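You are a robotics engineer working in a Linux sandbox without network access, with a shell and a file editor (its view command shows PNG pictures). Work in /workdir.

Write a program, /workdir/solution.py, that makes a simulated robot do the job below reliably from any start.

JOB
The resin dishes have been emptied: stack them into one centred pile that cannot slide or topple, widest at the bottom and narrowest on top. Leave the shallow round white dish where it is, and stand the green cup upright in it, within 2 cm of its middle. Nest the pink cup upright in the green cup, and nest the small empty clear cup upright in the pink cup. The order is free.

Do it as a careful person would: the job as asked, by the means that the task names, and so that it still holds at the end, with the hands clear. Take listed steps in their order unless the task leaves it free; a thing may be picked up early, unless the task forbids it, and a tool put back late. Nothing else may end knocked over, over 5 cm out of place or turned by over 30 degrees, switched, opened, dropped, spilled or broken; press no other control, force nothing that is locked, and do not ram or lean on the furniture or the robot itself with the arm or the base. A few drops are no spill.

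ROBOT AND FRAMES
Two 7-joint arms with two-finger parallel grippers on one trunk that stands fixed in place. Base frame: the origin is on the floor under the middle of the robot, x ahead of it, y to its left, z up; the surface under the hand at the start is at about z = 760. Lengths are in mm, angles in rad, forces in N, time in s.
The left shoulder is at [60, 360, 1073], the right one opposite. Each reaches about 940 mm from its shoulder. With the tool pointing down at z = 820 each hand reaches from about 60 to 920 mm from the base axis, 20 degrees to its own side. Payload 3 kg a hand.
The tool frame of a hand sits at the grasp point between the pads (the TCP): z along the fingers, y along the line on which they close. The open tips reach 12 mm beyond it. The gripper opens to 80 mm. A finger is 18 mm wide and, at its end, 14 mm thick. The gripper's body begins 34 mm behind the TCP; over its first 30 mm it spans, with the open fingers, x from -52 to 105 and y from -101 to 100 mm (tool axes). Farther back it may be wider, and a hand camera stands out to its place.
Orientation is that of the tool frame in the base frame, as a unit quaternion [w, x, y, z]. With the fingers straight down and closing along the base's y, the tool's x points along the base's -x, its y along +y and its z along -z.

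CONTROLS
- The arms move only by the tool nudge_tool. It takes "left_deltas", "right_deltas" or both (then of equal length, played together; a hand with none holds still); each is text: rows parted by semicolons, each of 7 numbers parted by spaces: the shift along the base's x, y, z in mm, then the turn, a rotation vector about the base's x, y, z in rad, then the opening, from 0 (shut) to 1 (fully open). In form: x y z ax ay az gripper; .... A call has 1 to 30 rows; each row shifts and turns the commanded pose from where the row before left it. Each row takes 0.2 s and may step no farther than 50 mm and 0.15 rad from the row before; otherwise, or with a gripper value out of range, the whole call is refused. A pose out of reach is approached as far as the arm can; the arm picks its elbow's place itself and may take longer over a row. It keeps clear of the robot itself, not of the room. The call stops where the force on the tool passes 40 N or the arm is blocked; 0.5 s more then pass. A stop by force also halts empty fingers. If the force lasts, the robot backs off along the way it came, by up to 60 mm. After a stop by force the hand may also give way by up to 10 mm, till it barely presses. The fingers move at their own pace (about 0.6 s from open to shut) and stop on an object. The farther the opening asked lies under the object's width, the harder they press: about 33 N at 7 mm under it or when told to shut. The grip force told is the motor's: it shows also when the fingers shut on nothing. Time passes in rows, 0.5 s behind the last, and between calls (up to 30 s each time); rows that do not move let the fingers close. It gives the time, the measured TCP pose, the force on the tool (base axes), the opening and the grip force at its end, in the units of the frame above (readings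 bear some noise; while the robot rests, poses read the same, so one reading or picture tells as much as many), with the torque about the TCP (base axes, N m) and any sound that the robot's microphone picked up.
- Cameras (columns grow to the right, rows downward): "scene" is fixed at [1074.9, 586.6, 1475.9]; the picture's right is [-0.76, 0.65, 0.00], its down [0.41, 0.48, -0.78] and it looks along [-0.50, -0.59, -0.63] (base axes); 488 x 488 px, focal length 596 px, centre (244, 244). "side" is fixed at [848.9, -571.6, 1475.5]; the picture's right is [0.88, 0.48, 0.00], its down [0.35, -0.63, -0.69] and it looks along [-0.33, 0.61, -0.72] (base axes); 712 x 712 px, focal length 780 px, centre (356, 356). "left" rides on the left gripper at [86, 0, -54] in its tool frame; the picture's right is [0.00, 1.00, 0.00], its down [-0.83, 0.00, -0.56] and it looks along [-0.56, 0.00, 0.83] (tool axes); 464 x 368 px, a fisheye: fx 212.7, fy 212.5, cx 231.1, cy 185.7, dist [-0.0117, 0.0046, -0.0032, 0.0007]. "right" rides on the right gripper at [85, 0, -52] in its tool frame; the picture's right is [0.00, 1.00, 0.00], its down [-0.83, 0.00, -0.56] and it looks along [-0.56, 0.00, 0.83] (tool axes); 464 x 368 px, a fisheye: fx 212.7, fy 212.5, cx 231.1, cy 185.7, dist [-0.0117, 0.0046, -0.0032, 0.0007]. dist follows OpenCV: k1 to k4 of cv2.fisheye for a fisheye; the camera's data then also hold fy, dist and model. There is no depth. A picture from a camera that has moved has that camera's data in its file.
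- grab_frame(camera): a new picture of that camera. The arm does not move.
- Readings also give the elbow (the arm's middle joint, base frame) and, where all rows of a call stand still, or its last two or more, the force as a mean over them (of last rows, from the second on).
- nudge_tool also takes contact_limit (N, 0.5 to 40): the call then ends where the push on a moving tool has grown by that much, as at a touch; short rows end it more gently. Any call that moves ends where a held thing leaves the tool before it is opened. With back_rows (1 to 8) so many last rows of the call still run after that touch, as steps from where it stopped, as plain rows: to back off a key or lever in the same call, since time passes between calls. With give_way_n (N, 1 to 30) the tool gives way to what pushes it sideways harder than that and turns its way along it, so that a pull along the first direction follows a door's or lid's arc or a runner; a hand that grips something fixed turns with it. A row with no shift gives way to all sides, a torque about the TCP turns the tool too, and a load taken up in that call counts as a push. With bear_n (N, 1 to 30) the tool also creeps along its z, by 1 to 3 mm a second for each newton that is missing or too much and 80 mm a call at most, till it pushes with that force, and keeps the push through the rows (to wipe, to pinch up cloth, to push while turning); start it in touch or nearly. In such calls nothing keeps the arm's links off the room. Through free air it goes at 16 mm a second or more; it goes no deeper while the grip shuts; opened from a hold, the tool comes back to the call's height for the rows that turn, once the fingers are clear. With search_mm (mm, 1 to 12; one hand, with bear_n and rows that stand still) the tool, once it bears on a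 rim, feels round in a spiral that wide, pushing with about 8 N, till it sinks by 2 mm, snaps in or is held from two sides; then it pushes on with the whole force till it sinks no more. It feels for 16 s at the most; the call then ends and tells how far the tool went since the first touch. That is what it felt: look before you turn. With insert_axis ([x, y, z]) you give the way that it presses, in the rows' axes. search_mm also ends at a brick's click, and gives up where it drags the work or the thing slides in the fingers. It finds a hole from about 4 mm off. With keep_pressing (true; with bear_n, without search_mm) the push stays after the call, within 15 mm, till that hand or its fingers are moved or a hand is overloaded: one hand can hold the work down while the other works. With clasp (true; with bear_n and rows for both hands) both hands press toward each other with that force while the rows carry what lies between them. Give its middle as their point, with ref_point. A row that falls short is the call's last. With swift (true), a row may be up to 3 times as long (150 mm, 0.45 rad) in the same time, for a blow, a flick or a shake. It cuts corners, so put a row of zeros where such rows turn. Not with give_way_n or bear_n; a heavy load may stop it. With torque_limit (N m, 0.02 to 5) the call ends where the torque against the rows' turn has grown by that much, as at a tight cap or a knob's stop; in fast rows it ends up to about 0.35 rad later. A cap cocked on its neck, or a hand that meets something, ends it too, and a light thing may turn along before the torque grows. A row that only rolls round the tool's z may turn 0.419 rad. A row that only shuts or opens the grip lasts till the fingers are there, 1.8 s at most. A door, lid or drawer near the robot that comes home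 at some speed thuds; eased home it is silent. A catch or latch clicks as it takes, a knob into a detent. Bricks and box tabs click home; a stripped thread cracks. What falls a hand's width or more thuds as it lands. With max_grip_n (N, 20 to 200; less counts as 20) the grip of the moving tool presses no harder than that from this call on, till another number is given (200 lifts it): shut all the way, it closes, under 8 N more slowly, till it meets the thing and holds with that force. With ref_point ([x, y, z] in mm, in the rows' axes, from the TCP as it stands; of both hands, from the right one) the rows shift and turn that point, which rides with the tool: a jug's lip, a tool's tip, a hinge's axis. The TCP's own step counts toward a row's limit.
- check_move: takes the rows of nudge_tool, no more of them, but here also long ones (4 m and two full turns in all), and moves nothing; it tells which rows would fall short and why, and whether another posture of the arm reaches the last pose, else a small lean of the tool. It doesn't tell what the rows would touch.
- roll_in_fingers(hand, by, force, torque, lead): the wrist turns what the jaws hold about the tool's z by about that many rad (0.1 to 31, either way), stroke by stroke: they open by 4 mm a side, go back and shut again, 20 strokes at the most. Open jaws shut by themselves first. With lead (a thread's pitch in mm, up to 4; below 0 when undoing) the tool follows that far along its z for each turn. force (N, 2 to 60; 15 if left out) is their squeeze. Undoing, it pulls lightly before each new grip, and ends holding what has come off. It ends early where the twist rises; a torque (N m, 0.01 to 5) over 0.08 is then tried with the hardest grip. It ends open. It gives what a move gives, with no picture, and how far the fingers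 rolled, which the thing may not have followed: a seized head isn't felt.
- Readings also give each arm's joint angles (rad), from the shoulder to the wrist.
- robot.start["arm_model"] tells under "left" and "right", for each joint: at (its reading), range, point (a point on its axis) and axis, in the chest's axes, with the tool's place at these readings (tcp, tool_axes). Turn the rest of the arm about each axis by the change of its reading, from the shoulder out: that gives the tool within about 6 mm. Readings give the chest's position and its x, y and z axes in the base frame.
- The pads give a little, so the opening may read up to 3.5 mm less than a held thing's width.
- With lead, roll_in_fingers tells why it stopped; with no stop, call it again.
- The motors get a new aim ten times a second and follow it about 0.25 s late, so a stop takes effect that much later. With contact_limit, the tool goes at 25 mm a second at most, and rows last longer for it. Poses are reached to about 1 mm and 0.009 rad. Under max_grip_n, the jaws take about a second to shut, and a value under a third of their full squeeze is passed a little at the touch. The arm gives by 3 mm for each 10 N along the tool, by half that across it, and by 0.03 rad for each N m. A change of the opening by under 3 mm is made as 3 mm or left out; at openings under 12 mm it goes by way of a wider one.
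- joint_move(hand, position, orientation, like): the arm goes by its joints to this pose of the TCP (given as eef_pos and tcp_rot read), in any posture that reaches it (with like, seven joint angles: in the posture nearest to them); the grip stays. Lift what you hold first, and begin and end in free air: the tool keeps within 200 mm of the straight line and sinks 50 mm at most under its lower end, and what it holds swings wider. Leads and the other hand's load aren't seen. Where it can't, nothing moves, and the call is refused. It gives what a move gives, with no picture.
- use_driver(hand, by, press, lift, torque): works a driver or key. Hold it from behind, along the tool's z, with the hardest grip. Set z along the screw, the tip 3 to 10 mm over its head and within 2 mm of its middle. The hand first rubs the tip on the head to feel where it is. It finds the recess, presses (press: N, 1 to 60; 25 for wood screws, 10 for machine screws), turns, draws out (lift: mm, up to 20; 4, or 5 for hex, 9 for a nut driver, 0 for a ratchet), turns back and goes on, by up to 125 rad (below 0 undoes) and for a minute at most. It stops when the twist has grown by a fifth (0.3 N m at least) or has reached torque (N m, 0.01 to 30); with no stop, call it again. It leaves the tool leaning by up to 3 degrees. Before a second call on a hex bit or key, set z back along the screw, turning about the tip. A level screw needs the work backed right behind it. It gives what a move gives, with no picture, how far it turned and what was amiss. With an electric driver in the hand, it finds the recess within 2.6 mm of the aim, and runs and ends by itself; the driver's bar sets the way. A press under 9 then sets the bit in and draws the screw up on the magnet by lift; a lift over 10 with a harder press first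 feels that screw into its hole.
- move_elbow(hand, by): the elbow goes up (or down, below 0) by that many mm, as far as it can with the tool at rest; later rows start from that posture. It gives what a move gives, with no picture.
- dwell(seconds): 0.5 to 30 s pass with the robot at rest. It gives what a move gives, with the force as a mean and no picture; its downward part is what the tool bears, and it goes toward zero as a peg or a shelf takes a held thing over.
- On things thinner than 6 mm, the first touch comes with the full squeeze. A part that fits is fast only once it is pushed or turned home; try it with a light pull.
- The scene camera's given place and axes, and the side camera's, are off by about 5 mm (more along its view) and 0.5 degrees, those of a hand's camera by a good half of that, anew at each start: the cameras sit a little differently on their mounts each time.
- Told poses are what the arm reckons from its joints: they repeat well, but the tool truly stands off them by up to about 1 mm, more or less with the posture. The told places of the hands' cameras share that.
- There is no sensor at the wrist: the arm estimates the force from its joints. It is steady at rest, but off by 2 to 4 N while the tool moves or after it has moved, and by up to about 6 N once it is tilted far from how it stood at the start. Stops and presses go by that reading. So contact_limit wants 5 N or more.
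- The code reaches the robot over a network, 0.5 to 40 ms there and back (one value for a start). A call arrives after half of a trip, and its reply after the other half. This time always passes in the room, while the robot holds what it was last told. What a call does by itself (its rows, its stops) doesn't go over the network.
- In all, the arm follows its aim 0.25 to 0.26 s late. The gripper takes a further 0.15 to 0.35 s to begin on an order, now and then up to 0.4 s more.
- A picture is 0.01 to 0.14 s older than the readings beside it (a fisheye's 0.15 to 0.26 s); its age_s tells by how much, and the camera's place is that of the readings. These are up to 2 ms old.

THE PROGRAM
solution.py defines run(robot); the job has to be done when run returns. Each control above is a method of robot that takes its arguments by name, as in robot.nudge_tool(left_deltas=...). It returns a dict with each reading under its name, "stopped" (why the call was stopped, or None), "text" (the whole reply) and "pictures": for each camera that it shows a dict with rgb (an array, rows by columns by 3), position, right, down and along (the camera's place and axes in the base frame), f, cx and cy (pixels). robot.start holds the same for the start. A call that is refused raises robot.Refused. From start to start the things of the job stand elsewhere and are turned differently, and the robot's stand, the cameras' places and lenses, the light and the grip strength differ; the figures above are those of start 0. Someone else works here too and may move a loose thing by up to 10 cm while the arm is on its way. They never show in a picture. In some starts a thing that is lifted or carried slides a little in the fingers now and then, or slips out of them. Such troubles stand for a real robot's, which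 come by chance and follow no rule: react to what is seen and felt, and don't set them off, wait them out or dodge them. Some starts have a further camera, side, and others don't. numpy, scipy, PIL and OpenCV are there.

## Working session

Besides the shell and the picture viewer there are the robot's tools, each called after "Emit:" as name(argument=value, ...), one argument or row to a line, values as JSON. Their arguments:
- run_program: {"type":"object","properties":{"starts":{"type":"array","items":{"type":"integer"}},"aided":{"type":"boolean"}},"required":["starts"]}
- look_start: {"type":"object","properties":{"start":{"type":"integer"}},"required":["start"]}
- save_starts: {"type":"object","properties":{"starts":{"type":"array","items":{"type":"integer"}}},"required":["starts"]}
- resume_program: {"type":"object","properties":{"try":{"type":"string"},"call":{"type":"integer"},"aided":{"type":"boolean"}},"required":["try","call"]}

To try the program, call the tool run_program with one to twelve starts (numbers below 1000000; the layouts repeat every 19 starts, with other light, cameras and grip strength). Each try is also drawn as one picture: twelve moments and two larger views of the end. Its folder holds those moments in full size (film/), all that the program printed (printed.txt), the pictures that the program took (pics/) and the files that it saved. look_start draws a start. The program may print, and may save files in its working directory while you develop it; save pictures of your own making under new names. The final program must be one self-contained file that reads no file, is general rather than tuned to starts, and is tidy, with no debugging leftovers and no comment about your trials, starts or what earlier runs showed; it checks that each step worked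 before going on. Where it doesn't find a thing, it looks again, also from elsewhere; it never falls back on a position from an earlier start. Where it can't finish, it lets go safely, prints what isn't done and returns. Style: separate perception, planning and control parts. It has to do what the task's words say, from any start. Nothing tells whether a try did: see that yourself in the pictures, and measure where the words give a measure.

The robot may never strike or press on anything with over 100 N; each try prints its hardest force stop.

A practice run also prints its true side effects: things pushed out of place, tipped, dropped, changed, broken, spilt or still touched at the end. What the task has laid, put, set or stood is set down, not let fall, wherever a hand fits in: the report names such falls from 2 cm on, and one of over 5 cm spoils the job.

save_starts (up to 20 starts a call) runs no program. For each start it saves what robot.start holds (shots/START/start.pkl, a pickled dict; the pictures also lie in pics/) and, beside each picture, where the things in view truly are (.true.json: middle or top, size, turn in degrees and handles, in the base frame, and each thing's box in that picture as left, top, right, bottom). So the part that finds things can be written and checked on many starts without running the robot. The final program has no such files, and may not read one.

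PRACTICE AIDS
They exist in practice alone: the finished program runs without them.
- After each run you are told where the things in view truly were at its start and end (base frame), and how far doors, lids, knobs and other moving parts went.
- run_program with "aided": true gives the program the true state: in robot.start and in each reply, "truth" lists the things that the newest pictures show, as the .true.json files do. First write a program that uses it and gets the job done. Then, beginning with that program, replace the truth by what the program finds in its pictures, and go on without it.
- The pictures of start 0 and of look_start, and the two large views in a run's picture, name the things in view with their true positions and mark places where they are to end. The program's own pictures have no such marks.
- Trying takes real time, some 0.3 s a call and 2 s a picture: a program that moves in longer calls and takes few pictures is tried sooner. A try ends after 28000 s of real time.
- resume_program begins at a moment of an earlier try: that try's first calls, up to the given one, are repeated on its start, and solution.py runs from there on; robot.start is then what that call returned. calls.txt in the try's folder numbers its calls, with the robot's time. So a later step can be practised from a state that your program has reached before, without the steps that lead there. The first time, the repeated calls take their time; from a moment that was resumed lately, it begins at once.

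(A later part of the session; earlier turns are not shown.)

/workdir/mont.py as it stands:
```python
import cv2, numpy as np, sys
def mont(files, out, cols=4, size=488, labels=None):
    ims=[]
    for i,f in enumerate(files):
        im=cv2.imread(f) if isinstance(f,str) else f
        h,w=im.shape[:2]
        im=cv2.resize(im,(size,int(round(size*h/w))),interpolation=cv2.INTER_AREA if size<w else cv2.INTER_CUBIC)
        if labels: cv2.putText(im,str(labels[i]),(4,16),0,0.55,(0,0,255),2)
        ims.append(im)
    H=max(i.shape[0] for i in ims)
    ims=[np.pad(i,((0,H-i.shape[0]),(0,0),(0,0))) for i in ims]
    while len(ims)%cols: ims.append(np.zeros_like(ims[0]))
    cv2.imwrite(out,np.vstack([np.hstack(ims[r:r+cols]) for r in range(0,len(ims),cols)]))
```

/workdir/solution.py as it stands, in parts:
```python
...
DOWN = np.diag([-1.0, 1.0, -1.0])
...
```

Emit:
run_program(
  starts=[0],
  aided=true,
)

```text
start 0: the program ran to its end; ended at 82 s after 77 calls; force stops 0; side effects: none; picture: runs/003_start0/film.png
truly, at the start (base frame, mm): green silicone cup middle [759.0, -212.0, 788.0], turned -10.0 degrees; coaster mould middle [588.0, -186.0, 768.0], turned 0.0 degrees; pink silicone cup middle [764.0, 95.0, 788.0], turned -70.0 degrees; spare cup middle [663.0, 376.0, 793.0], turned 154.0 degrees; charm mould right edge middle [895.0, -143.0, 762.0], turned to -0.0 degrees (shut 0.0, open 80.0); kitchen scale tare button middle [809.0, 365.0, 779.0], slid to -0.0 (shut 0.0, open 2.0); block mould middle [930.0, -235.0, 773.0], turned -86.0 degrees; resin l letter middle [869.0, 76.0, 766.0], turned -90.0 degrees; charm mould middle [895.0, -80.0, 764.0], turned -90.0 degrees; white resin blank middle [923.0, -118.0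, 765.0], turned -90.0 degrees; art brush middle [795.0, -540.0, 765.0], turned -88.0 degrees
truly, at the end (base frame, mm): green silicone cup middle [590.0, -183.0, 792.0], turned -9.0 degrees; coaster mould middle [589.0, -176.0, 768.0], turned -2.0 degrees; pink silicone cup middle [590.0, -183.0, 816.0], turned -68.0 degrees; spare cup middle [591.0, -183.0, 828.0], turned 153.0 degrees; silver key clip middle [605.0, -661.0, 762.0], turned -90.0 degrees; brass key clip middle [595.0, -706.0, 762.0], turned -90.0 degrees; kitchen scale tare button middle [809.0, 365.0, 779.0], slid to -0.0 (shut 0.0, open 2.0); art brush middle [795.0, -540.0, 765.0], turned -88.0 degrees; sanding block middle [750.0, -685.0, 775.0], turned 0.0 degrees; oval flag charm middle [732.0, -791.0, 912.0], turned -90.0 degrees; key ring middle [564.0, -795.0, 766.0], turned 10.0 degrees; key ring middle [591.0, -795.0, 766.0], turned -91.0 degrees; rough glitter coaster middle [868.0, -505.0, 764.0], turned -90.0 degrees; stir stick middle [634.0, 682.0, 761.0], turned -94.0 degrees; key ring middle [619.0, -801.0, 766.0], turned -90.0 degrees; stir stick middle [666.0, 690.0, 761.0], turned -89.0 degrees
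truly, parts that move: charm mould right edge turns from 0 (shut) to 80 (open) degrees: -0 at the start, -0 to -0 on the way, -0 at the end; kitchen scale tare button slides from 0 (shut) to 2 (open) mm: -0 at the start, -0 to -0 on the way, -0 at the end; charm mould left edge turns from 0 (shut) to 80 (open) degrees: 0 at the start, 0 to 0 on the way, 0 at the end; letter mould right edge turns from 0 (shut) to 80 (open) degrees: 0 at the start, 0 to 0 on the way, 0 at the end; letter mould left edge turns from 0 (shut) to 80 (open) degrees: 0 at the start, 0 to 0 on the way, 0 at the end
.248, 0.967, -0.063] F [3.3, 3.6, 5.2] w 3.7 19.8 None []
     spare cup ([591.0, -183.0, 827.0], 1, [793.0, 860.0])
left t 74.1 [606.1, -155.9, 857.6] [-0.014, 0.249, 0.966, -0.062] F [0.8, 0.6, 1.4] w 3.5 19.8 stopped in row 3 (left hand): the force on the tool changed by as much as was asked; the commanded pose now lies on the row's line, as far along as the tool got []
time: 74.1
left_eef_pos: [606.1, -155.9, 857.6]
left_tcp_rot: [-0.014, 0.249, 0.966, -0.062]
left_ft_force: [0.8, 0.6, 1.4]
left_ft_torque: [-0.03, -0.24, -0.04]
left_grip_width: 3.5
left_grip_force: 19.8
left_joint angles: [0.686, 0.873, 0.066, 1.311, 0.089, 0.93, 0.171]
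left_elbow: [285.2, 169.0, 1213.1]
right_eef_pos: [520.6, -449.7, 999.4]
right_tcp_rot: [0.002, -0.002, 1.0, 0.001]
right_ft_force: [-0.7, 0.3, 0.2]
right_ft_torque: [0.09, -0.09, 0.06]
right_grip_width: 28.3
right_grip_force: 0.1
right_joint angles: [-0.065, -0.141, -0.127, 2.431, -0.021, 0.848, -0.18]
right_elbow: [96.1, -372.9, 1397.1]
left joints allow a turn about the tool's z of: [4.189, -2.094]
chest position: [-0.0, -0.1, 1072.9]
chest axes: [[1.0, 0.0, 0.0], [0.0, 1.0, 0.0], [0.0, 0.0, 1.0]]
stopped in row 3 (left hand): the force on the tool changed by as much as was asked; the commanded pose now lies on the row's line, as far along as the tool got
     coaster mould ([590.0, -176.0, 768.0], 0, [760.0, 777.0])
     green silicone cup ([590.0, -183.0, 792.0], 0, [764.0, 820.0])
     pink silicone cup ([590.0, -183.0, 816.0], 0, [788.0, 844.0])
     spare cup ([590.0, -183.0, 826.0], 1, [792.0, 860.0])
left t 75.7 [605.3, -156.9, 858.0] [-0.014, 0.249, 0.966, -0.061] F [0.1, 0.4, -0.4] w 27.6 0.1 None []
     coaster mould ([589.0, -176.0, 768.0], 0, [760.0, 777.0])
     green silicone cup ([590.0, -183.0, 792.0], 0, [764.0, 819.0])
     pink silicone cup ([590.0, -183.0, 816.0], 0, [788.0, 844.0])
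     spare cup ([591.0, -183.0, 828.0], 2, [794.0, 862.0])
left t 77.2 [608.6, -150.5, 917.5] [-0.017, 0.246, 0.967, -0.06] F [0.5, -0.8, -0.3] w 27.6 0.1 None []
left t 78.5 [634.5, -203.4, 927.3] [-0.004, 0.247, 0.969, -0.009] F [0.4, 0.2, -1.3] w 27.6 0.0 None []
     coaster mould ([589.0, -176.0, 768.0], 0, [760.0, 777.0])
     green silicone cup ([590.0, -183.0, 792.0], 0, [764.0, 819.0])
     pink silicone cup ([590.0, -183.0, 816.0], 0, [788.0, 844.0])
     spare cup ([591.0, -183.0, 828.0], 2, [794.0, 862.0])
left t 82.4 [520.9, 349.9, 1000.4] [0.003, 0.0, 1.0, -0.002] F [-0.2, -0.4, -1.0] w 27.6 0.0 None []
```

```bash
cd /workdir; grep -E "^(left|right) t|^     " runs/003_start0/printed.txt | cut -c1-150; python3 -c "
from mont import mont
import pickle,glob
ims=[]
for n,c in (('green','right'),('pink','left'),('spare','left')):
    for k in ('at','shut','lift','look','over','in','down','after'):
        ims.append(pickle.load(open(f'runs/003_start0/{n}_{k}.pkl','rb'))['pictures'][c]['rgb'][...,::-1].copy())
mont(ims,'v/a.png',4,400)
"
```

```text
right t 2.1 [758.5, -258.3, 884.3] [-0.001, 0.002, 0.998, 0.07] F [-0.2, -0.1, -0.1] w 40.0 0.0 None []
right t 3.8 [759.0, -248.1, 814.7] [0.002, -0.003, 0.997, 0.073] F [-1.2, -0.5, 1.1] w 40.0 0.0 None []
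right t 4.7 [759.4, -248.0, 814.9] [-0.002, 0.002, 0.997, 0.076] F [-1.3, -0.6, 1.0] w 40.0 0.1 None []
right t 7.6 [758.9, -248.4, 814.3] [-0.002, 0.002, 0.997, 0.072] F [0.1, -1.5, 0.2] w 3.2 19.4 None []
right t 8.7 [759.1, -248.3, 814.8] [-0.001, 0.002, 0.997, 0.072] F [0.3, -1.3, 0.4] w 3.2 19.3 None []
     green silicone cup ([759.0, -214.0, 790.0], 1, [762.0, 819.0])
right t 10.8 [759.4, -248.5, 905.5] [-0.001, -0.003, 0.997, 0.071] F [-0.9, -0.4, -0.4] w 3.2 19.4 None []
     green silicone cup ([759.0, -214.0, 881.0], 1, [853.0, 909.0])
right t 12.5 [647.7, -222.3, 897.9] [0.001, 0.002, 0.997, 0.074] F [0.5, 0.5, 0.1] w 3.2 19.3 None []
     green silicone cup ([648.0, -188.0, 873.0], 0, [845.0, 901.0])
right t 13.7 [587.9, -222.4, 888.1] [-0.001, -0.002, 0.997, 0.072] F [-0.1, 0.0, 0.3] w 3.2 19.2 None []
     green silicone cup ([588.0, -187.0, 863.0], 1, [835.0, 892.0])
right t 15.6 [587.8, -222.4, 832.4] [-0.001, 0.003, 0.997, 0.071] F [-0.9, -0.6, -0.1] w 3.0 19.6 None []
     green silicone cup ([588.0, -188.0, 808.0], 1, [779.0, 836.0])
right t 19.1 [587.9, -222.3, 807.9] [0.002, -0.002, 0.997, 0.075] F [-0.1, 0.6, -0.7] w 3.5 20.4 stopped in row 14 (right hand): the force on the tool
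     coaster mould ([590.0, -176.0, 768.0], 0, [760.0, 777.0])
     green silicone cup ([587.0, -189.0, 793.0], 1, [765.0, 821.0])
     pink silicone cup ([764.0, 95.0, 788.0], 0, [760.0, 815.0])
     spare cup ([663.0, 376.0, 793.0], 0, [760.0, 825.0])
right t 20.5 [587.9, -222.3, 807.9] [0.002, -0.002, 0.997, 0.075] F [-0.1, 0.6, -0.2] w 28.3 0.0 None []
     coaster mould ([590.0, -176.0, 768.0], 0, [760.0, 777.0])
     green silicone cup ([587.0, -183.0, 792.0], 0, [764.0, 820.0])
     pink silicone cup ([764.0, 95.0, 788.0], 0, [760.0, 815.0])
     spare cup ([663.0, 376.0, 793.0], 0, [760.0, 825.0])
right t 21.8 [587.2, -231.3, 867.4] [0.001, 0.002, 0.997, 0.071] F [-0.2, 0.9, 0.1] w 28.3 0.0 None []
right t 23.1 [648.0, -185.9, 930.3] [-0.002, 0.001, 1.0, -0.002] F [-0.6, -0.2, 0.4] w 28.3 0.1 None []
     coaster mould ([590.0, -176.0, 768.0], 0, [760.0, 777.0])
     green silicone cup ([587.0, -183.0, 792.0], 0, [764.0, 819.0])
     pink silicone cup ([764.0, 95.0, 788.0], 0, [760.0, 815.0])
     spare cup ([663.0, 376.0, 793.0], 0, [760.0, 825.0])
right t 25.3 [520.1, -449.3, 1000.2] [0.003, -0.002, 1.0, 0.002] F [-0.8, 0.5, 0.0] w 28.3 0.0 None []
left t 27.7 [785.9, 135.9, 884.0] [-0.018, 0.246, 0.967, -0.069] F [0.4, -0.4, -0.8] w 40.0 0.0 None []
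left t 29.5 [781.5, 127.0, 815.3] [-0.018, 0.245, 0.967, -0.069] F [0.0, -0.1, -0.5] w 40.0 0.0 None []
left t 30.4 [781.5, 127.2, 815.3] [-0.018, 0.25, 0.966, -0.069] F [0.7, 0.3, -1.3] w 40.0 0.0 None []
left t 33.5 [781.7, 127.5, 816.2] [-0.017, 0.25, 0.966, -0.071] F [0.9, 0.6, 2.2] w 3.5 20.1 None []
left t 34.6 [781.6, 127.3, 816.3] [-0.017, 0.25, 0.966, -0.071] F [0.8, 0.7, 2.7] w 3.2 19.4 None []
     pink silicone cup ([764.0, 96.0, 789.0], 1, [761.0, 818.0])
left t 36.5 [781.3, 126.2, 904.1] [-0.017, 0.246, 0.967, -0.07] F [1.1, 0.0, -0.7] w 3.2 19.0 None []
     pink silicone cup ([765.0, 96.0, 876.0], 0, [849.0, 904.0])
left t 39.8 [657.3, -183.1, 907.3] [-0.019, 0.245, 0.967, -0.072] F [0.3, 0.0, -0.1] w 3.0 19.2 None []
     pink silicone cup ([641.0, -214.0, 879.0], 0, [852.0, 907.0])
left t 41.8 [606.5, -154.9, 898.3] [-0.018, 0.25, 0.966, -0.068] F [-0.4, -0.3, -1.2] w 3.0 19.2 None []
     pink silicone cup ([590.0, -185.0, 870.0], 1, [842.0, 899.0])
left t 43.7 [605.2, -154.7, 843.3] [-0.017, 0.246, 0.967, -0.068] F [-1.7, 0.1, 0.9] w 3.2 19.8 None []
     pink silicone cup ([589.0, -185.0, 815.0], 0, [787.0, 843.0])
left t 45.1 [605.3, -154.5, 839.6] [-0.017, 0.246, 0.967, -0.068] F [0.4, -0.3, -1.7] w 3.7 20.3 stopped in row 4 (left hand): the force on the tool c
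     coaster mould ([590.0, -176.0, 768.0], 0, [760.0, 777.0])
     green silicone cup ([591.0, -181.0, 792.0], 0, [764.0, 819.0])
     pink silicone cup ([589.0, -185.0, 812.0], 0, [784.0, 840.0])
     spare cup ([663.0, 376.0, 793.0], 0, [760.0, 825.0])
left t 47.6 [604.7, -154.0, 839.9] [-0.019, 0.245, 0.967, -0.072] F [-0.3, -0.7, -1.0] w 27.6 0.0 None []
     coaster mould ([590.0, -176.0, 768.0], 0, [760.0, 777.0])
     green silicone cup ([591.0, -181.0, 792.0], 0, [764.0, 819.0])
     pink silicone cup ([591.0, -181.0, 816.0], 0, [788.0, 844.0])
     spare cup ([663.0, 376.0, 793.0], 0, [760.0, 825.0])
left t 48.9 [608.6, -145.8, 899.3] [-0.018, 0.246, 0.967, -0.068] F [-0.6, 0.3, -0.7] w 27.6 0.1 None []
left t 50.2 [635.1, -205.1, 924.9] [-0.003, 0.249, 0.968, -0.01] F [-0.4, -0.5, -0.2] w 27.6 0.0 None []
     coaster mould ([590.0, -176.0, 768.0], 0, [760.0, 777.0])
     green silicone cup ([591.0, -181.0, 792.0], 0, [764.0, 819.0])
     pink silicone cup ([591.0, -181.0, 816.0], 0, [788.0, 844.0])
     spare cup ([663.0, 376.0, 793.0], 0, [760.0, 825.0])
left t 54.1 [520.2, 350.8, 1000.2] [0.002, -0.002, 1.0, -0.004] F [0.5, 0.3, -1.6] w 27.6 0.0 None []
left t 56.0 [682.1, 412.5, 893.9] [-0.017, 0.249, 0.967, -0.057] F [-0.2, -0.8, -0.7] w 39.6 0.1 None []
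left t 57.7 [679.4, 405.5, 825.0] [-0.014, 0.245, 0.968, -0.059] F [0.3, 0.1, -0.4] w 39.6 0.1 None []
left t 58.6 [678.9, 404.7, 825.3] [-0.014, 0.249, 0.967, -0.058] F [-0.4, -0.1, -1.9] w 39.6 0.0 None []
left t 61.7 [678.9, 404.6, 825.4] [-0.014, 0.249, 0.966, -0.059] F [-0.3, 0.0, -1.8] w 3.5 20.1 None []
left t 62.8 [678.8, 404.6, 825.4] [-0.014, 0.249, 0.966, -0.059] F [-0.3, -0.1, -1.7] w 3.5 20.1 None []
     spare cup ([663.0, 377.0, 793.0], 0, [760.0, 826.0])
left t 64.7 [679.3, 405.0, 914.6] [-0.016, 0.246, 0.967, -0.06] F [0.5, 0.5, -1.1] w 3.5 19.9 None []
     spare cup ([664.0, 377.0, 882.0], 0, [849.0, 915.0])
left t 69.7 [656.8, -184.8, 920.7] [-0.014, 0.246, 0.967, -0.061] F [1.1, 0.7, -0.3] w 3.5 19.6 None []
     spare cup ([642.0, -213.0, 888.0], 0, [855.0, 921.0])
left t 71.1 [603.9, -156.5, 910.3] [-0.015, 0.247, 0.967, -0.056] F [-0.3, 0.2, 0.2] w 3.5 20.0 None []
     spare cup ([589.0, -184.0, 877.0], 0, [844.0, 910.0])
left t 73.0 [606.5, -155.7, 858.6] [-0.013, 0.248, 0.967, -0.063] F [3.3, 3.6, 5.2] w 3.7 19.8 None []
     spare cup ([591.0, -183.0, 827.0], 1, [793.0, 860.0])
left t 74.1 [606.1, -155.9, 857.6] [-0.014, 0.249, 0.966, -0.062] F [0.8, 0.6, 1.4] w 3.5 19.8 stopped in row 3 (left hand): the force on the tool cha
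     coaster mould ([590.0, -176.0, 768.0], 0, [760.0, 777.0])
     green silicone cup ([590.0, -183.0, 792.0], 0, [764.0, 820.0])
     pink silicone cup ([590.0, -183.0, 816.0], 0, [788.0, 844.0])
     spare cup ([590.0, -183.0, 826.0], 1, [792.0, 860.0])
left t 75.7 [605.3, -156.9, 858.0] [-0.014, 0.249, 0.966, -0.061] F [0.1, 0.4, -0.4] w 27.6 0.1 None []
     coaster mould ([589.0, -176.0, 768.0], 0, [760.0, 777.0])
     green silicone cup ([590.0, -183.0, 792.0], 0, [764.0, 819.0])
     pink silicone cup ([590.0, -183.0, 816.0], 0, [788.0, 844.0])
     spare cup ([591.0, -183.0, 828.0], 2, [794.0, 862.0])
left t 77.2 [608.6, -150.5, 917.5] [-0.017, 0.246, 0.967, -0.06] F [0.5, -0.8, -0.3] w 27.6 0.1 None []
left t 78.5 [634.5, -203.4, 927.3] [-0.004, 0.247, 0.969, -0.009] F [0.4, 0.2, -1.3] w 27.6 0.0 None []
     coaster mould ([589.0, -176.0, 768.0], 0, [760.0, 777.0])
     green silicone cup ([590.0, -183.0, 792.0], 0, [764.0, 819.0])
     pink silicone cup ([590.0, -183.0, 816.0], 0, [788.0, 844.0])
     spare cup ([591.0, -183.0, 828.0], 2, [794.0, 862.0])
left t 82.4 [520.9, 349.9, 1000.4] [0.003, 0.0, 1.0, -0.002] F [-0.2, -0.4, -1.0] w 27.6 0.0 None []
```

View /workdir/v/a.png

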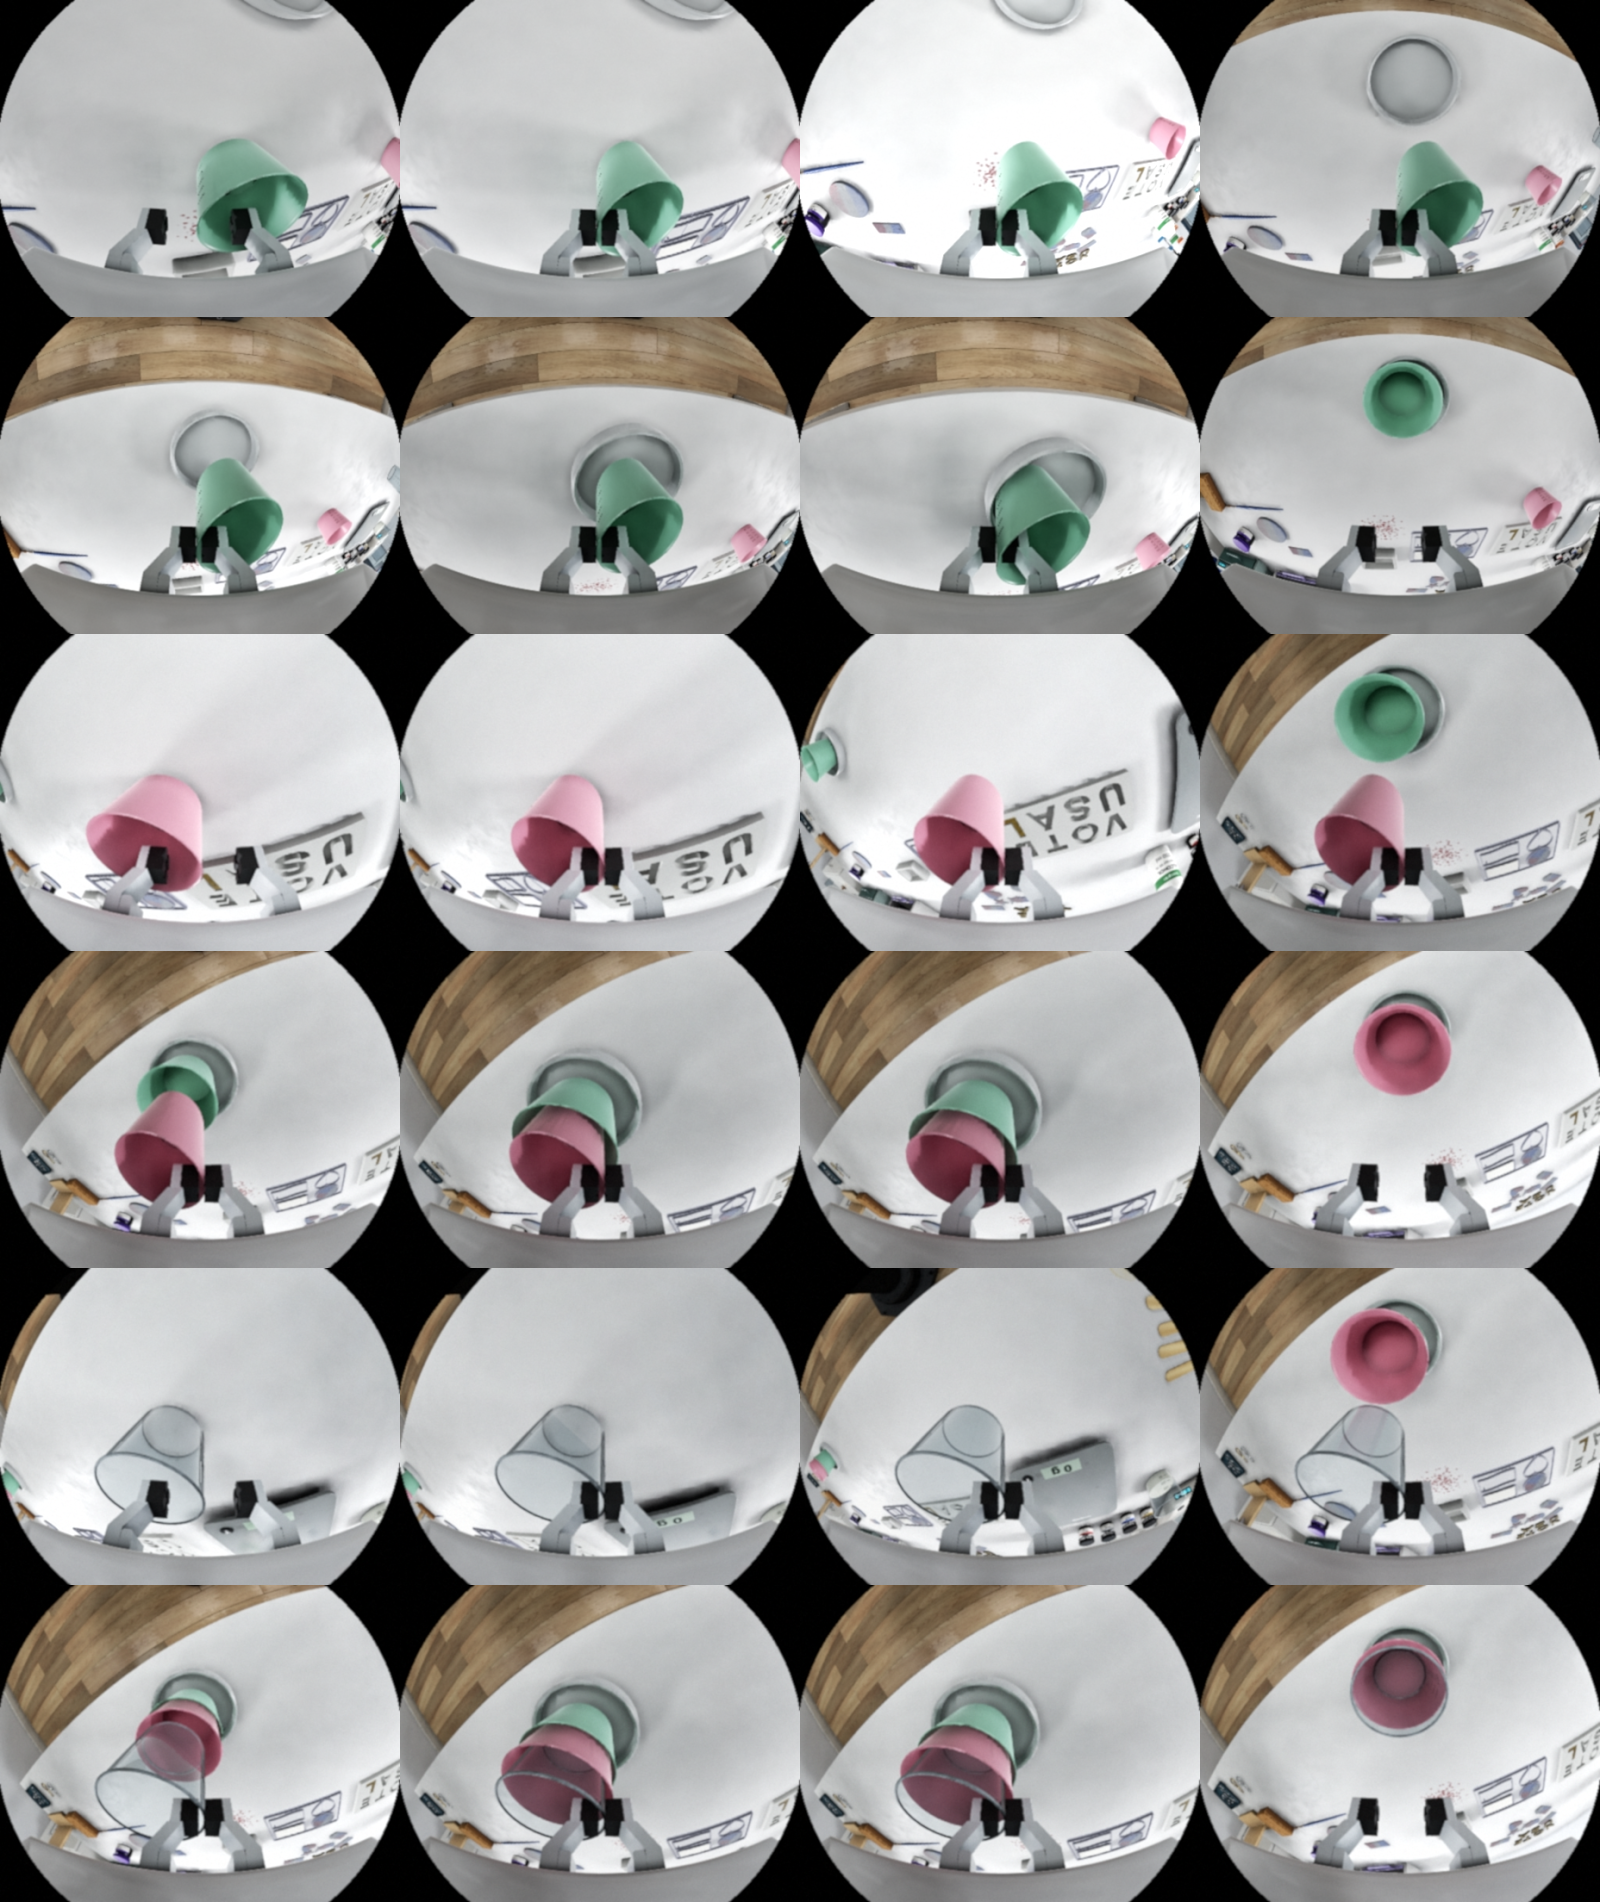

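```bash
cd /workdir; cat > dev/logwrap.py <<'E'


# ---- development wrapper -------------------------------------------------
import pickle as _pk, sys as _sys
_inner_run = run
class _Logged:
    def __init__(s, robot):
        s._r = robot; s.start = robot.start; s.Refused = robot.Refused; s.log = [('start', {}, robot.start, '')]
    def __getattr__(s, name):
        f = getattr(s._r, name)
        def call(**kw):
            r = f(**kw)
            fr = _sys._getframe(1); names = []
            while fr and len(names) < 8:
                names.append(fr.f_code.co_name); fr = fr.f_back
            s.log.append((name, kw, r, '<'.join(names) + ':' + globals().get('TAG', '')))
            return r
        return call
def run(robot):
    w = _Logged(robot)
    try:
        _inner_run(w)
    finally:
        _pk.dump(w.log, open('log.pkl', 'wb'))
E
cat > dev/explore.py <<'E'
import numpy as np, cv2
from scipy.spatial.transform import Rotation as Rot
TAG=''
UP=np.array([0,0,1.]); DOWN=np.diag([-1.,1,-1])
def Rz(a): return Rot.from_euler('z',a).as_matrix()
def tool_R(yaw, lean=0.0): return Rz(yaw) @ Rot.from_euler('x', lean).as_matrix() @ DOWN
def yaw_of(R): return np.arctan2(-R[0,1],R[1,1])
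CUP={'green silicone cup':(37,29,55,764,8),'pink silicone cup':(37,29,55,788,7),'spare cup':(34,26,65,793,3)}
DISH='coaster mould'
class Arm:
    def __init__(s, robot, hand, st):
        s.robot, s.hand, s.st, s.opening = robot, hand, st, 1.0
        s.sign=1 if hand=='left' else -1
        s.S=np.array([60,360*s.sign,1073.])
    @property
    def pos(s): return np.array(s.st['last'][s.hand+'_eef_pos'], float)
    @property
    def width(s): return s.st['last'][s.hand+'_grip_width']
    @property
    def R(s):
        w,x,y,z = s.st['last'][s.hand+'_tcp_rot']; return Rot.from_quat([x,y,z,w]).as_matrix()
    def stretch(s,p,R):
        z=R[:,2]; d=p-207*z-s.S; a=d@z
        return np.hypot(np.linalg.norm(d-a*z)-88,a)
    def rows(s, p, R, step=40, opening=None, tail=1):
        if opening is not None: s.opening = opening
        p0,R0=s.pos,s.R; y0,y1=yaw_of(R0),yaw_of(R)
        T0=Rz(-y0)@R0; tv=Rot.from_matrix(Rz(-y1)@R@T0.T).as_rotvec()
        d = np.array(p,float)-p0
        n = max(1, int(np.ceil(max(np.linalg.norm(d)/step, np.hypot(y1-y0,np.linalg.norm(tv))/0.13))))
        out=[]; prev=R0
        for i in range(1,n+1):
            Ri=Rz(y0+(y1-y0)*i/n)@Rot.from_rotvec(tv*i/n).as_matrix()@T0
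            out.append(list(d/n)+list(Rot.from_matrix(Ri@prev.T).as_rotvec())+[s.opening]); prev=Ri
        return out + [[0]*6+[s.opening]]*tail
    def send(s, rows, **kw):
        for i in range(0, len(rows), 30):
            txt = '; '.join(' '.join('%.4f'%v for v in row) for row in rows[i:i+30])
            r = s.robot.nudge_tool(**{s.hand+'_deltas': txt}, **kw)
            s.st['last'] = r
            if r['stopped']: print('STOP',TAG,r['time'],r['stopped']); break
        return r
    def go(s, p, R=None, step=40, opening=None, tail=1, **kw):
        r=s.send(s.rows(p, s.R if R is None else R, step, opening, tail), **kw)
        e=np.linalg.norm(s.pos-p)
        if e>2.5: print('SHORT',TAG,s.hand,np.round(p),round(e,1))
        return r
    def grip(s, opening, n=1, **kw):
        s.opening = opening
        return s.send([[0]*6+[opening]]*n, **kw)
def run(robot):
    st={'last':robot.start}; T={}
    arms=[Arm(robot,'left',st),Arm(robot,'right',st)]
    def upd(r):
        for t in r.get('truth',[]):
            if t['name'] in CUP or t['name']==DISH:
                o=T.get(t['name']); T[t['name']]=t
                if o and t['name']!=st.get('held') and np.linalg.norm(np.subtract(o['centre'],t['centre']))>4: print('MOVED',TAG,t['name'],o['centre'],t['centre'],t['tilt'])
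    def snap(cam,tag):
        global TAG
        TAG=tag
        upd(robot.grab_frame(camera=cam))
    def xy(n): return np.array(T[n]['centre'][:2])
    def inhand(arm,n):
        c=arm.R.T@(np.array(T[n]['centre'])-arm.pos)
        print('  inhand',TAG,st['last']['time'],np.round(c,1),'tilt',T[n]['tilt'],'w',arm.width,T[n]['foot_top_z'])
        return c
    def pose(n,side,yaw,foot):
        Rt,Rb,H,seat,depth=CUP[n]; t=np.arctan((Rt-Rb)/H)
        u=side*np.array([-np.sin(yaw),np.cos(yaw),0])
        return np.array(foot,float)+u*(Rt-1.7-depth*np.tan(t))+[0,0,H-depth], tool_R(yaw,-side*t)
    def fwd(yaw): return np.array([np.cos(yaw),np.sin(yaw),0])
    def best_yaw(arm,n,side,foot,ignore):
        best=(1e9,None)
        al=np.arctan2(foot[1]-arm.S[1],foot[0]-arm.S[0])
        for dy in np.linspace(-1.6,1.6,17):
            p,R=pose(n,side,al+dy,foot)
            s=max(arm.stretch(p,R),arm.stretch(p+60*fwd(al+dy)+80*UP,R))
            clear=100
            for m in T:
                if m in ignore: continue
                a=np.linspace(0,6.28,16); r=T[m]['size'][1]/2
                P=np.stack([xy(m)[0]+r*np.cos(a),xy(m)[1]+r*np.sin(a),np.full(16,T[m]['foot_top_z'][1])],1)
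                q=(P-p)@R
                for lo,hi in (((-52,-101,-200),(110,101,-30)),((-10,-45,-34),(10,45,12))):
                    clear=min(clear,np.linalg.norm(np.maximum(0,np.maximum(lo-q,q-hi)),axis=1).min())
            cost=abs(dy)+max(0,s-660)/20+max(0,35-clear)/5+(1e3 if s>705 or clear<8 else 0)
            best=min(best,(cost,al+dy))
        return best
    upd(robot.start)
    for a in arms:
        a.go([660,220*a.sign,1020],tool_R(0)); snap(a.hand,'survey')
    def park(a):
        a.go([a.pos[0],a.pos[1],max(a.pos[2],960)],tail=0); a.go([480,480*a.sign,1020],tool_R(0),opening=1.0)
    for k,n in enumerate(CUP):
        below=([DISH]+list(CUP))[k]; pile=([DISH]+list(CUP))[:k+1]
        for attempt in range(4):
            Rt,Rb,H,seat,depth=CUP[n]
            if T[n]['tilt']>20: print('TOPPLED',T[n]); snap('scene','toppled'); return
            src=np.r_[xy(n),760]; dst=np.r_[xy(below),seat]; relay=False
            def options(dst,ign): return min((best_yaw(a,n,s,src,[n])[0]+best_yaw(a,n,s,dst,ign)[0],i,s) for i,a in enumerate(arms) for s in (1,-1))
            c,i,side=options(dst,pile+[n])
            if c>1e3:
                relay=True
                xs=[xy(m)[0] for m in T]
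                cand=[np.array([x,y,760.]) for x in np.linspace(min(xs),np.mean(xs),3) for y in range(-100,101,25)]
                dst=max(cand,key=lambda p:min(160,min(np.linalg.norm(p[:2]-xy(m)) for m in T if m!=n))-0.1*abs(p[1]))
                c,i,side=options(dst,[n])
            arm=arms[i]; other=arms[1-i]
            if abs(other.pos[1])<450: park(other)
            yaw=best_yaw(arm,n,side,src,[n])[1]
            print(n,'attempt',attempt,arm.hand,side,'yaw',round(yaw,2),'relay',relay,'cost',round(c,1))
            for _ in range(3):
                src=np.r_[xy(n),760]; p,R=pose(n,side,yaw,src)
                arm.go(np.r_[(p+60*fwd(yaw))[:2],910],R,opening=0.55); snap(arm.hand,n+'|look')
                if np.linalg.norm(xy(n)-src[:2])>15: continue
                src=np.r_[xy(n),760]; p,R=pose(n,side,yaw,src)
                arm.go(p-R[:,2]*45,R); snap(arm.hand,n+'|hover')
                if np.linalg.norm(xy(n)-src[:2])>3: continue
                arm.go(p,R,step=12); snap(arm.hand,n+'|at')
                if np.linalg.norm(xy(n)-src[:2])>3: arm.go(p+80*UP,R); continue
                break
            arm.grip(0,1,max_grip_n=20); st['held']=n
            snap(arm.hand,n+'|shut'); inhand(arm,n)
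            top=760 if relay else T[below]['foot_top_z'][1]
            cz=max([top]+[T[m]['foot_top_z'][1] for m in T if m!=n])+20
            def ok(tag):
                snap(arm.hand,n+'|'+tag); inhand(arm,n)
                if arm.width<1.5:
                    print('LOST',st['last']['text'][-300:]); st['held']=None
                    robot.dwell(seconds=1.5); snap(arm.hand,n+'|lost'); print(T[n]); return False
                return True
            arm.go(p+(cz-760)*UP,R,step=20)
            if not ok('lift'): continue
            yaw=best_yaw(arm,n,side,dst,pile+[n])[1]
            p,R=pose(n,side,yaw,np.r_[dst[:2],cz])
            arm.go(p+60*fwd(yaw),R,step=30)
            if not ok('aim'): continue
            if not relay: dst=np.r_[xy(below),seat]
            p,R=pose(n,side,yaw,np.r_[dst[:2],top+12])
            arm.go(p,R,step=20)
            if not ok('over'): continue
            if not relay: dst=np.r_[xy(below),seat]
            c=np.array(T[n]['centre'])
            arm.go(arm.pos+np.r_[dst[:2]-c[:2],0],R)
            arm.go(arm.pos+np.r_[0,0,dst[2]+H/2+1.5-c[2]],R,step=8)
            ok('down')
            arm.grip(0.35,2); 
            arm.go(arm.pos-R[:,2]*50,R,step=15,tail=0)
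            arm.go(np.r_[dst[:2],930]+60*fwd(yaw),tool_R(yaw)); snap(arm.hand,n+'|after'); st['held']=None
            print('  after',[(T[m]['centre'],T[m]['tilt']) for m in pile+[n]])
            if not relay and np.linalg.norm(xy(n)-xy(below))<10: break
    arm.go(np.r_[dst[:2],930]-20*fwd(yaw),tool_R(yaw)); snap(arm.hand,'final')
E
cat dev/explore.py dev/logwrap.py > solution.py
```

```text
(no output)
```

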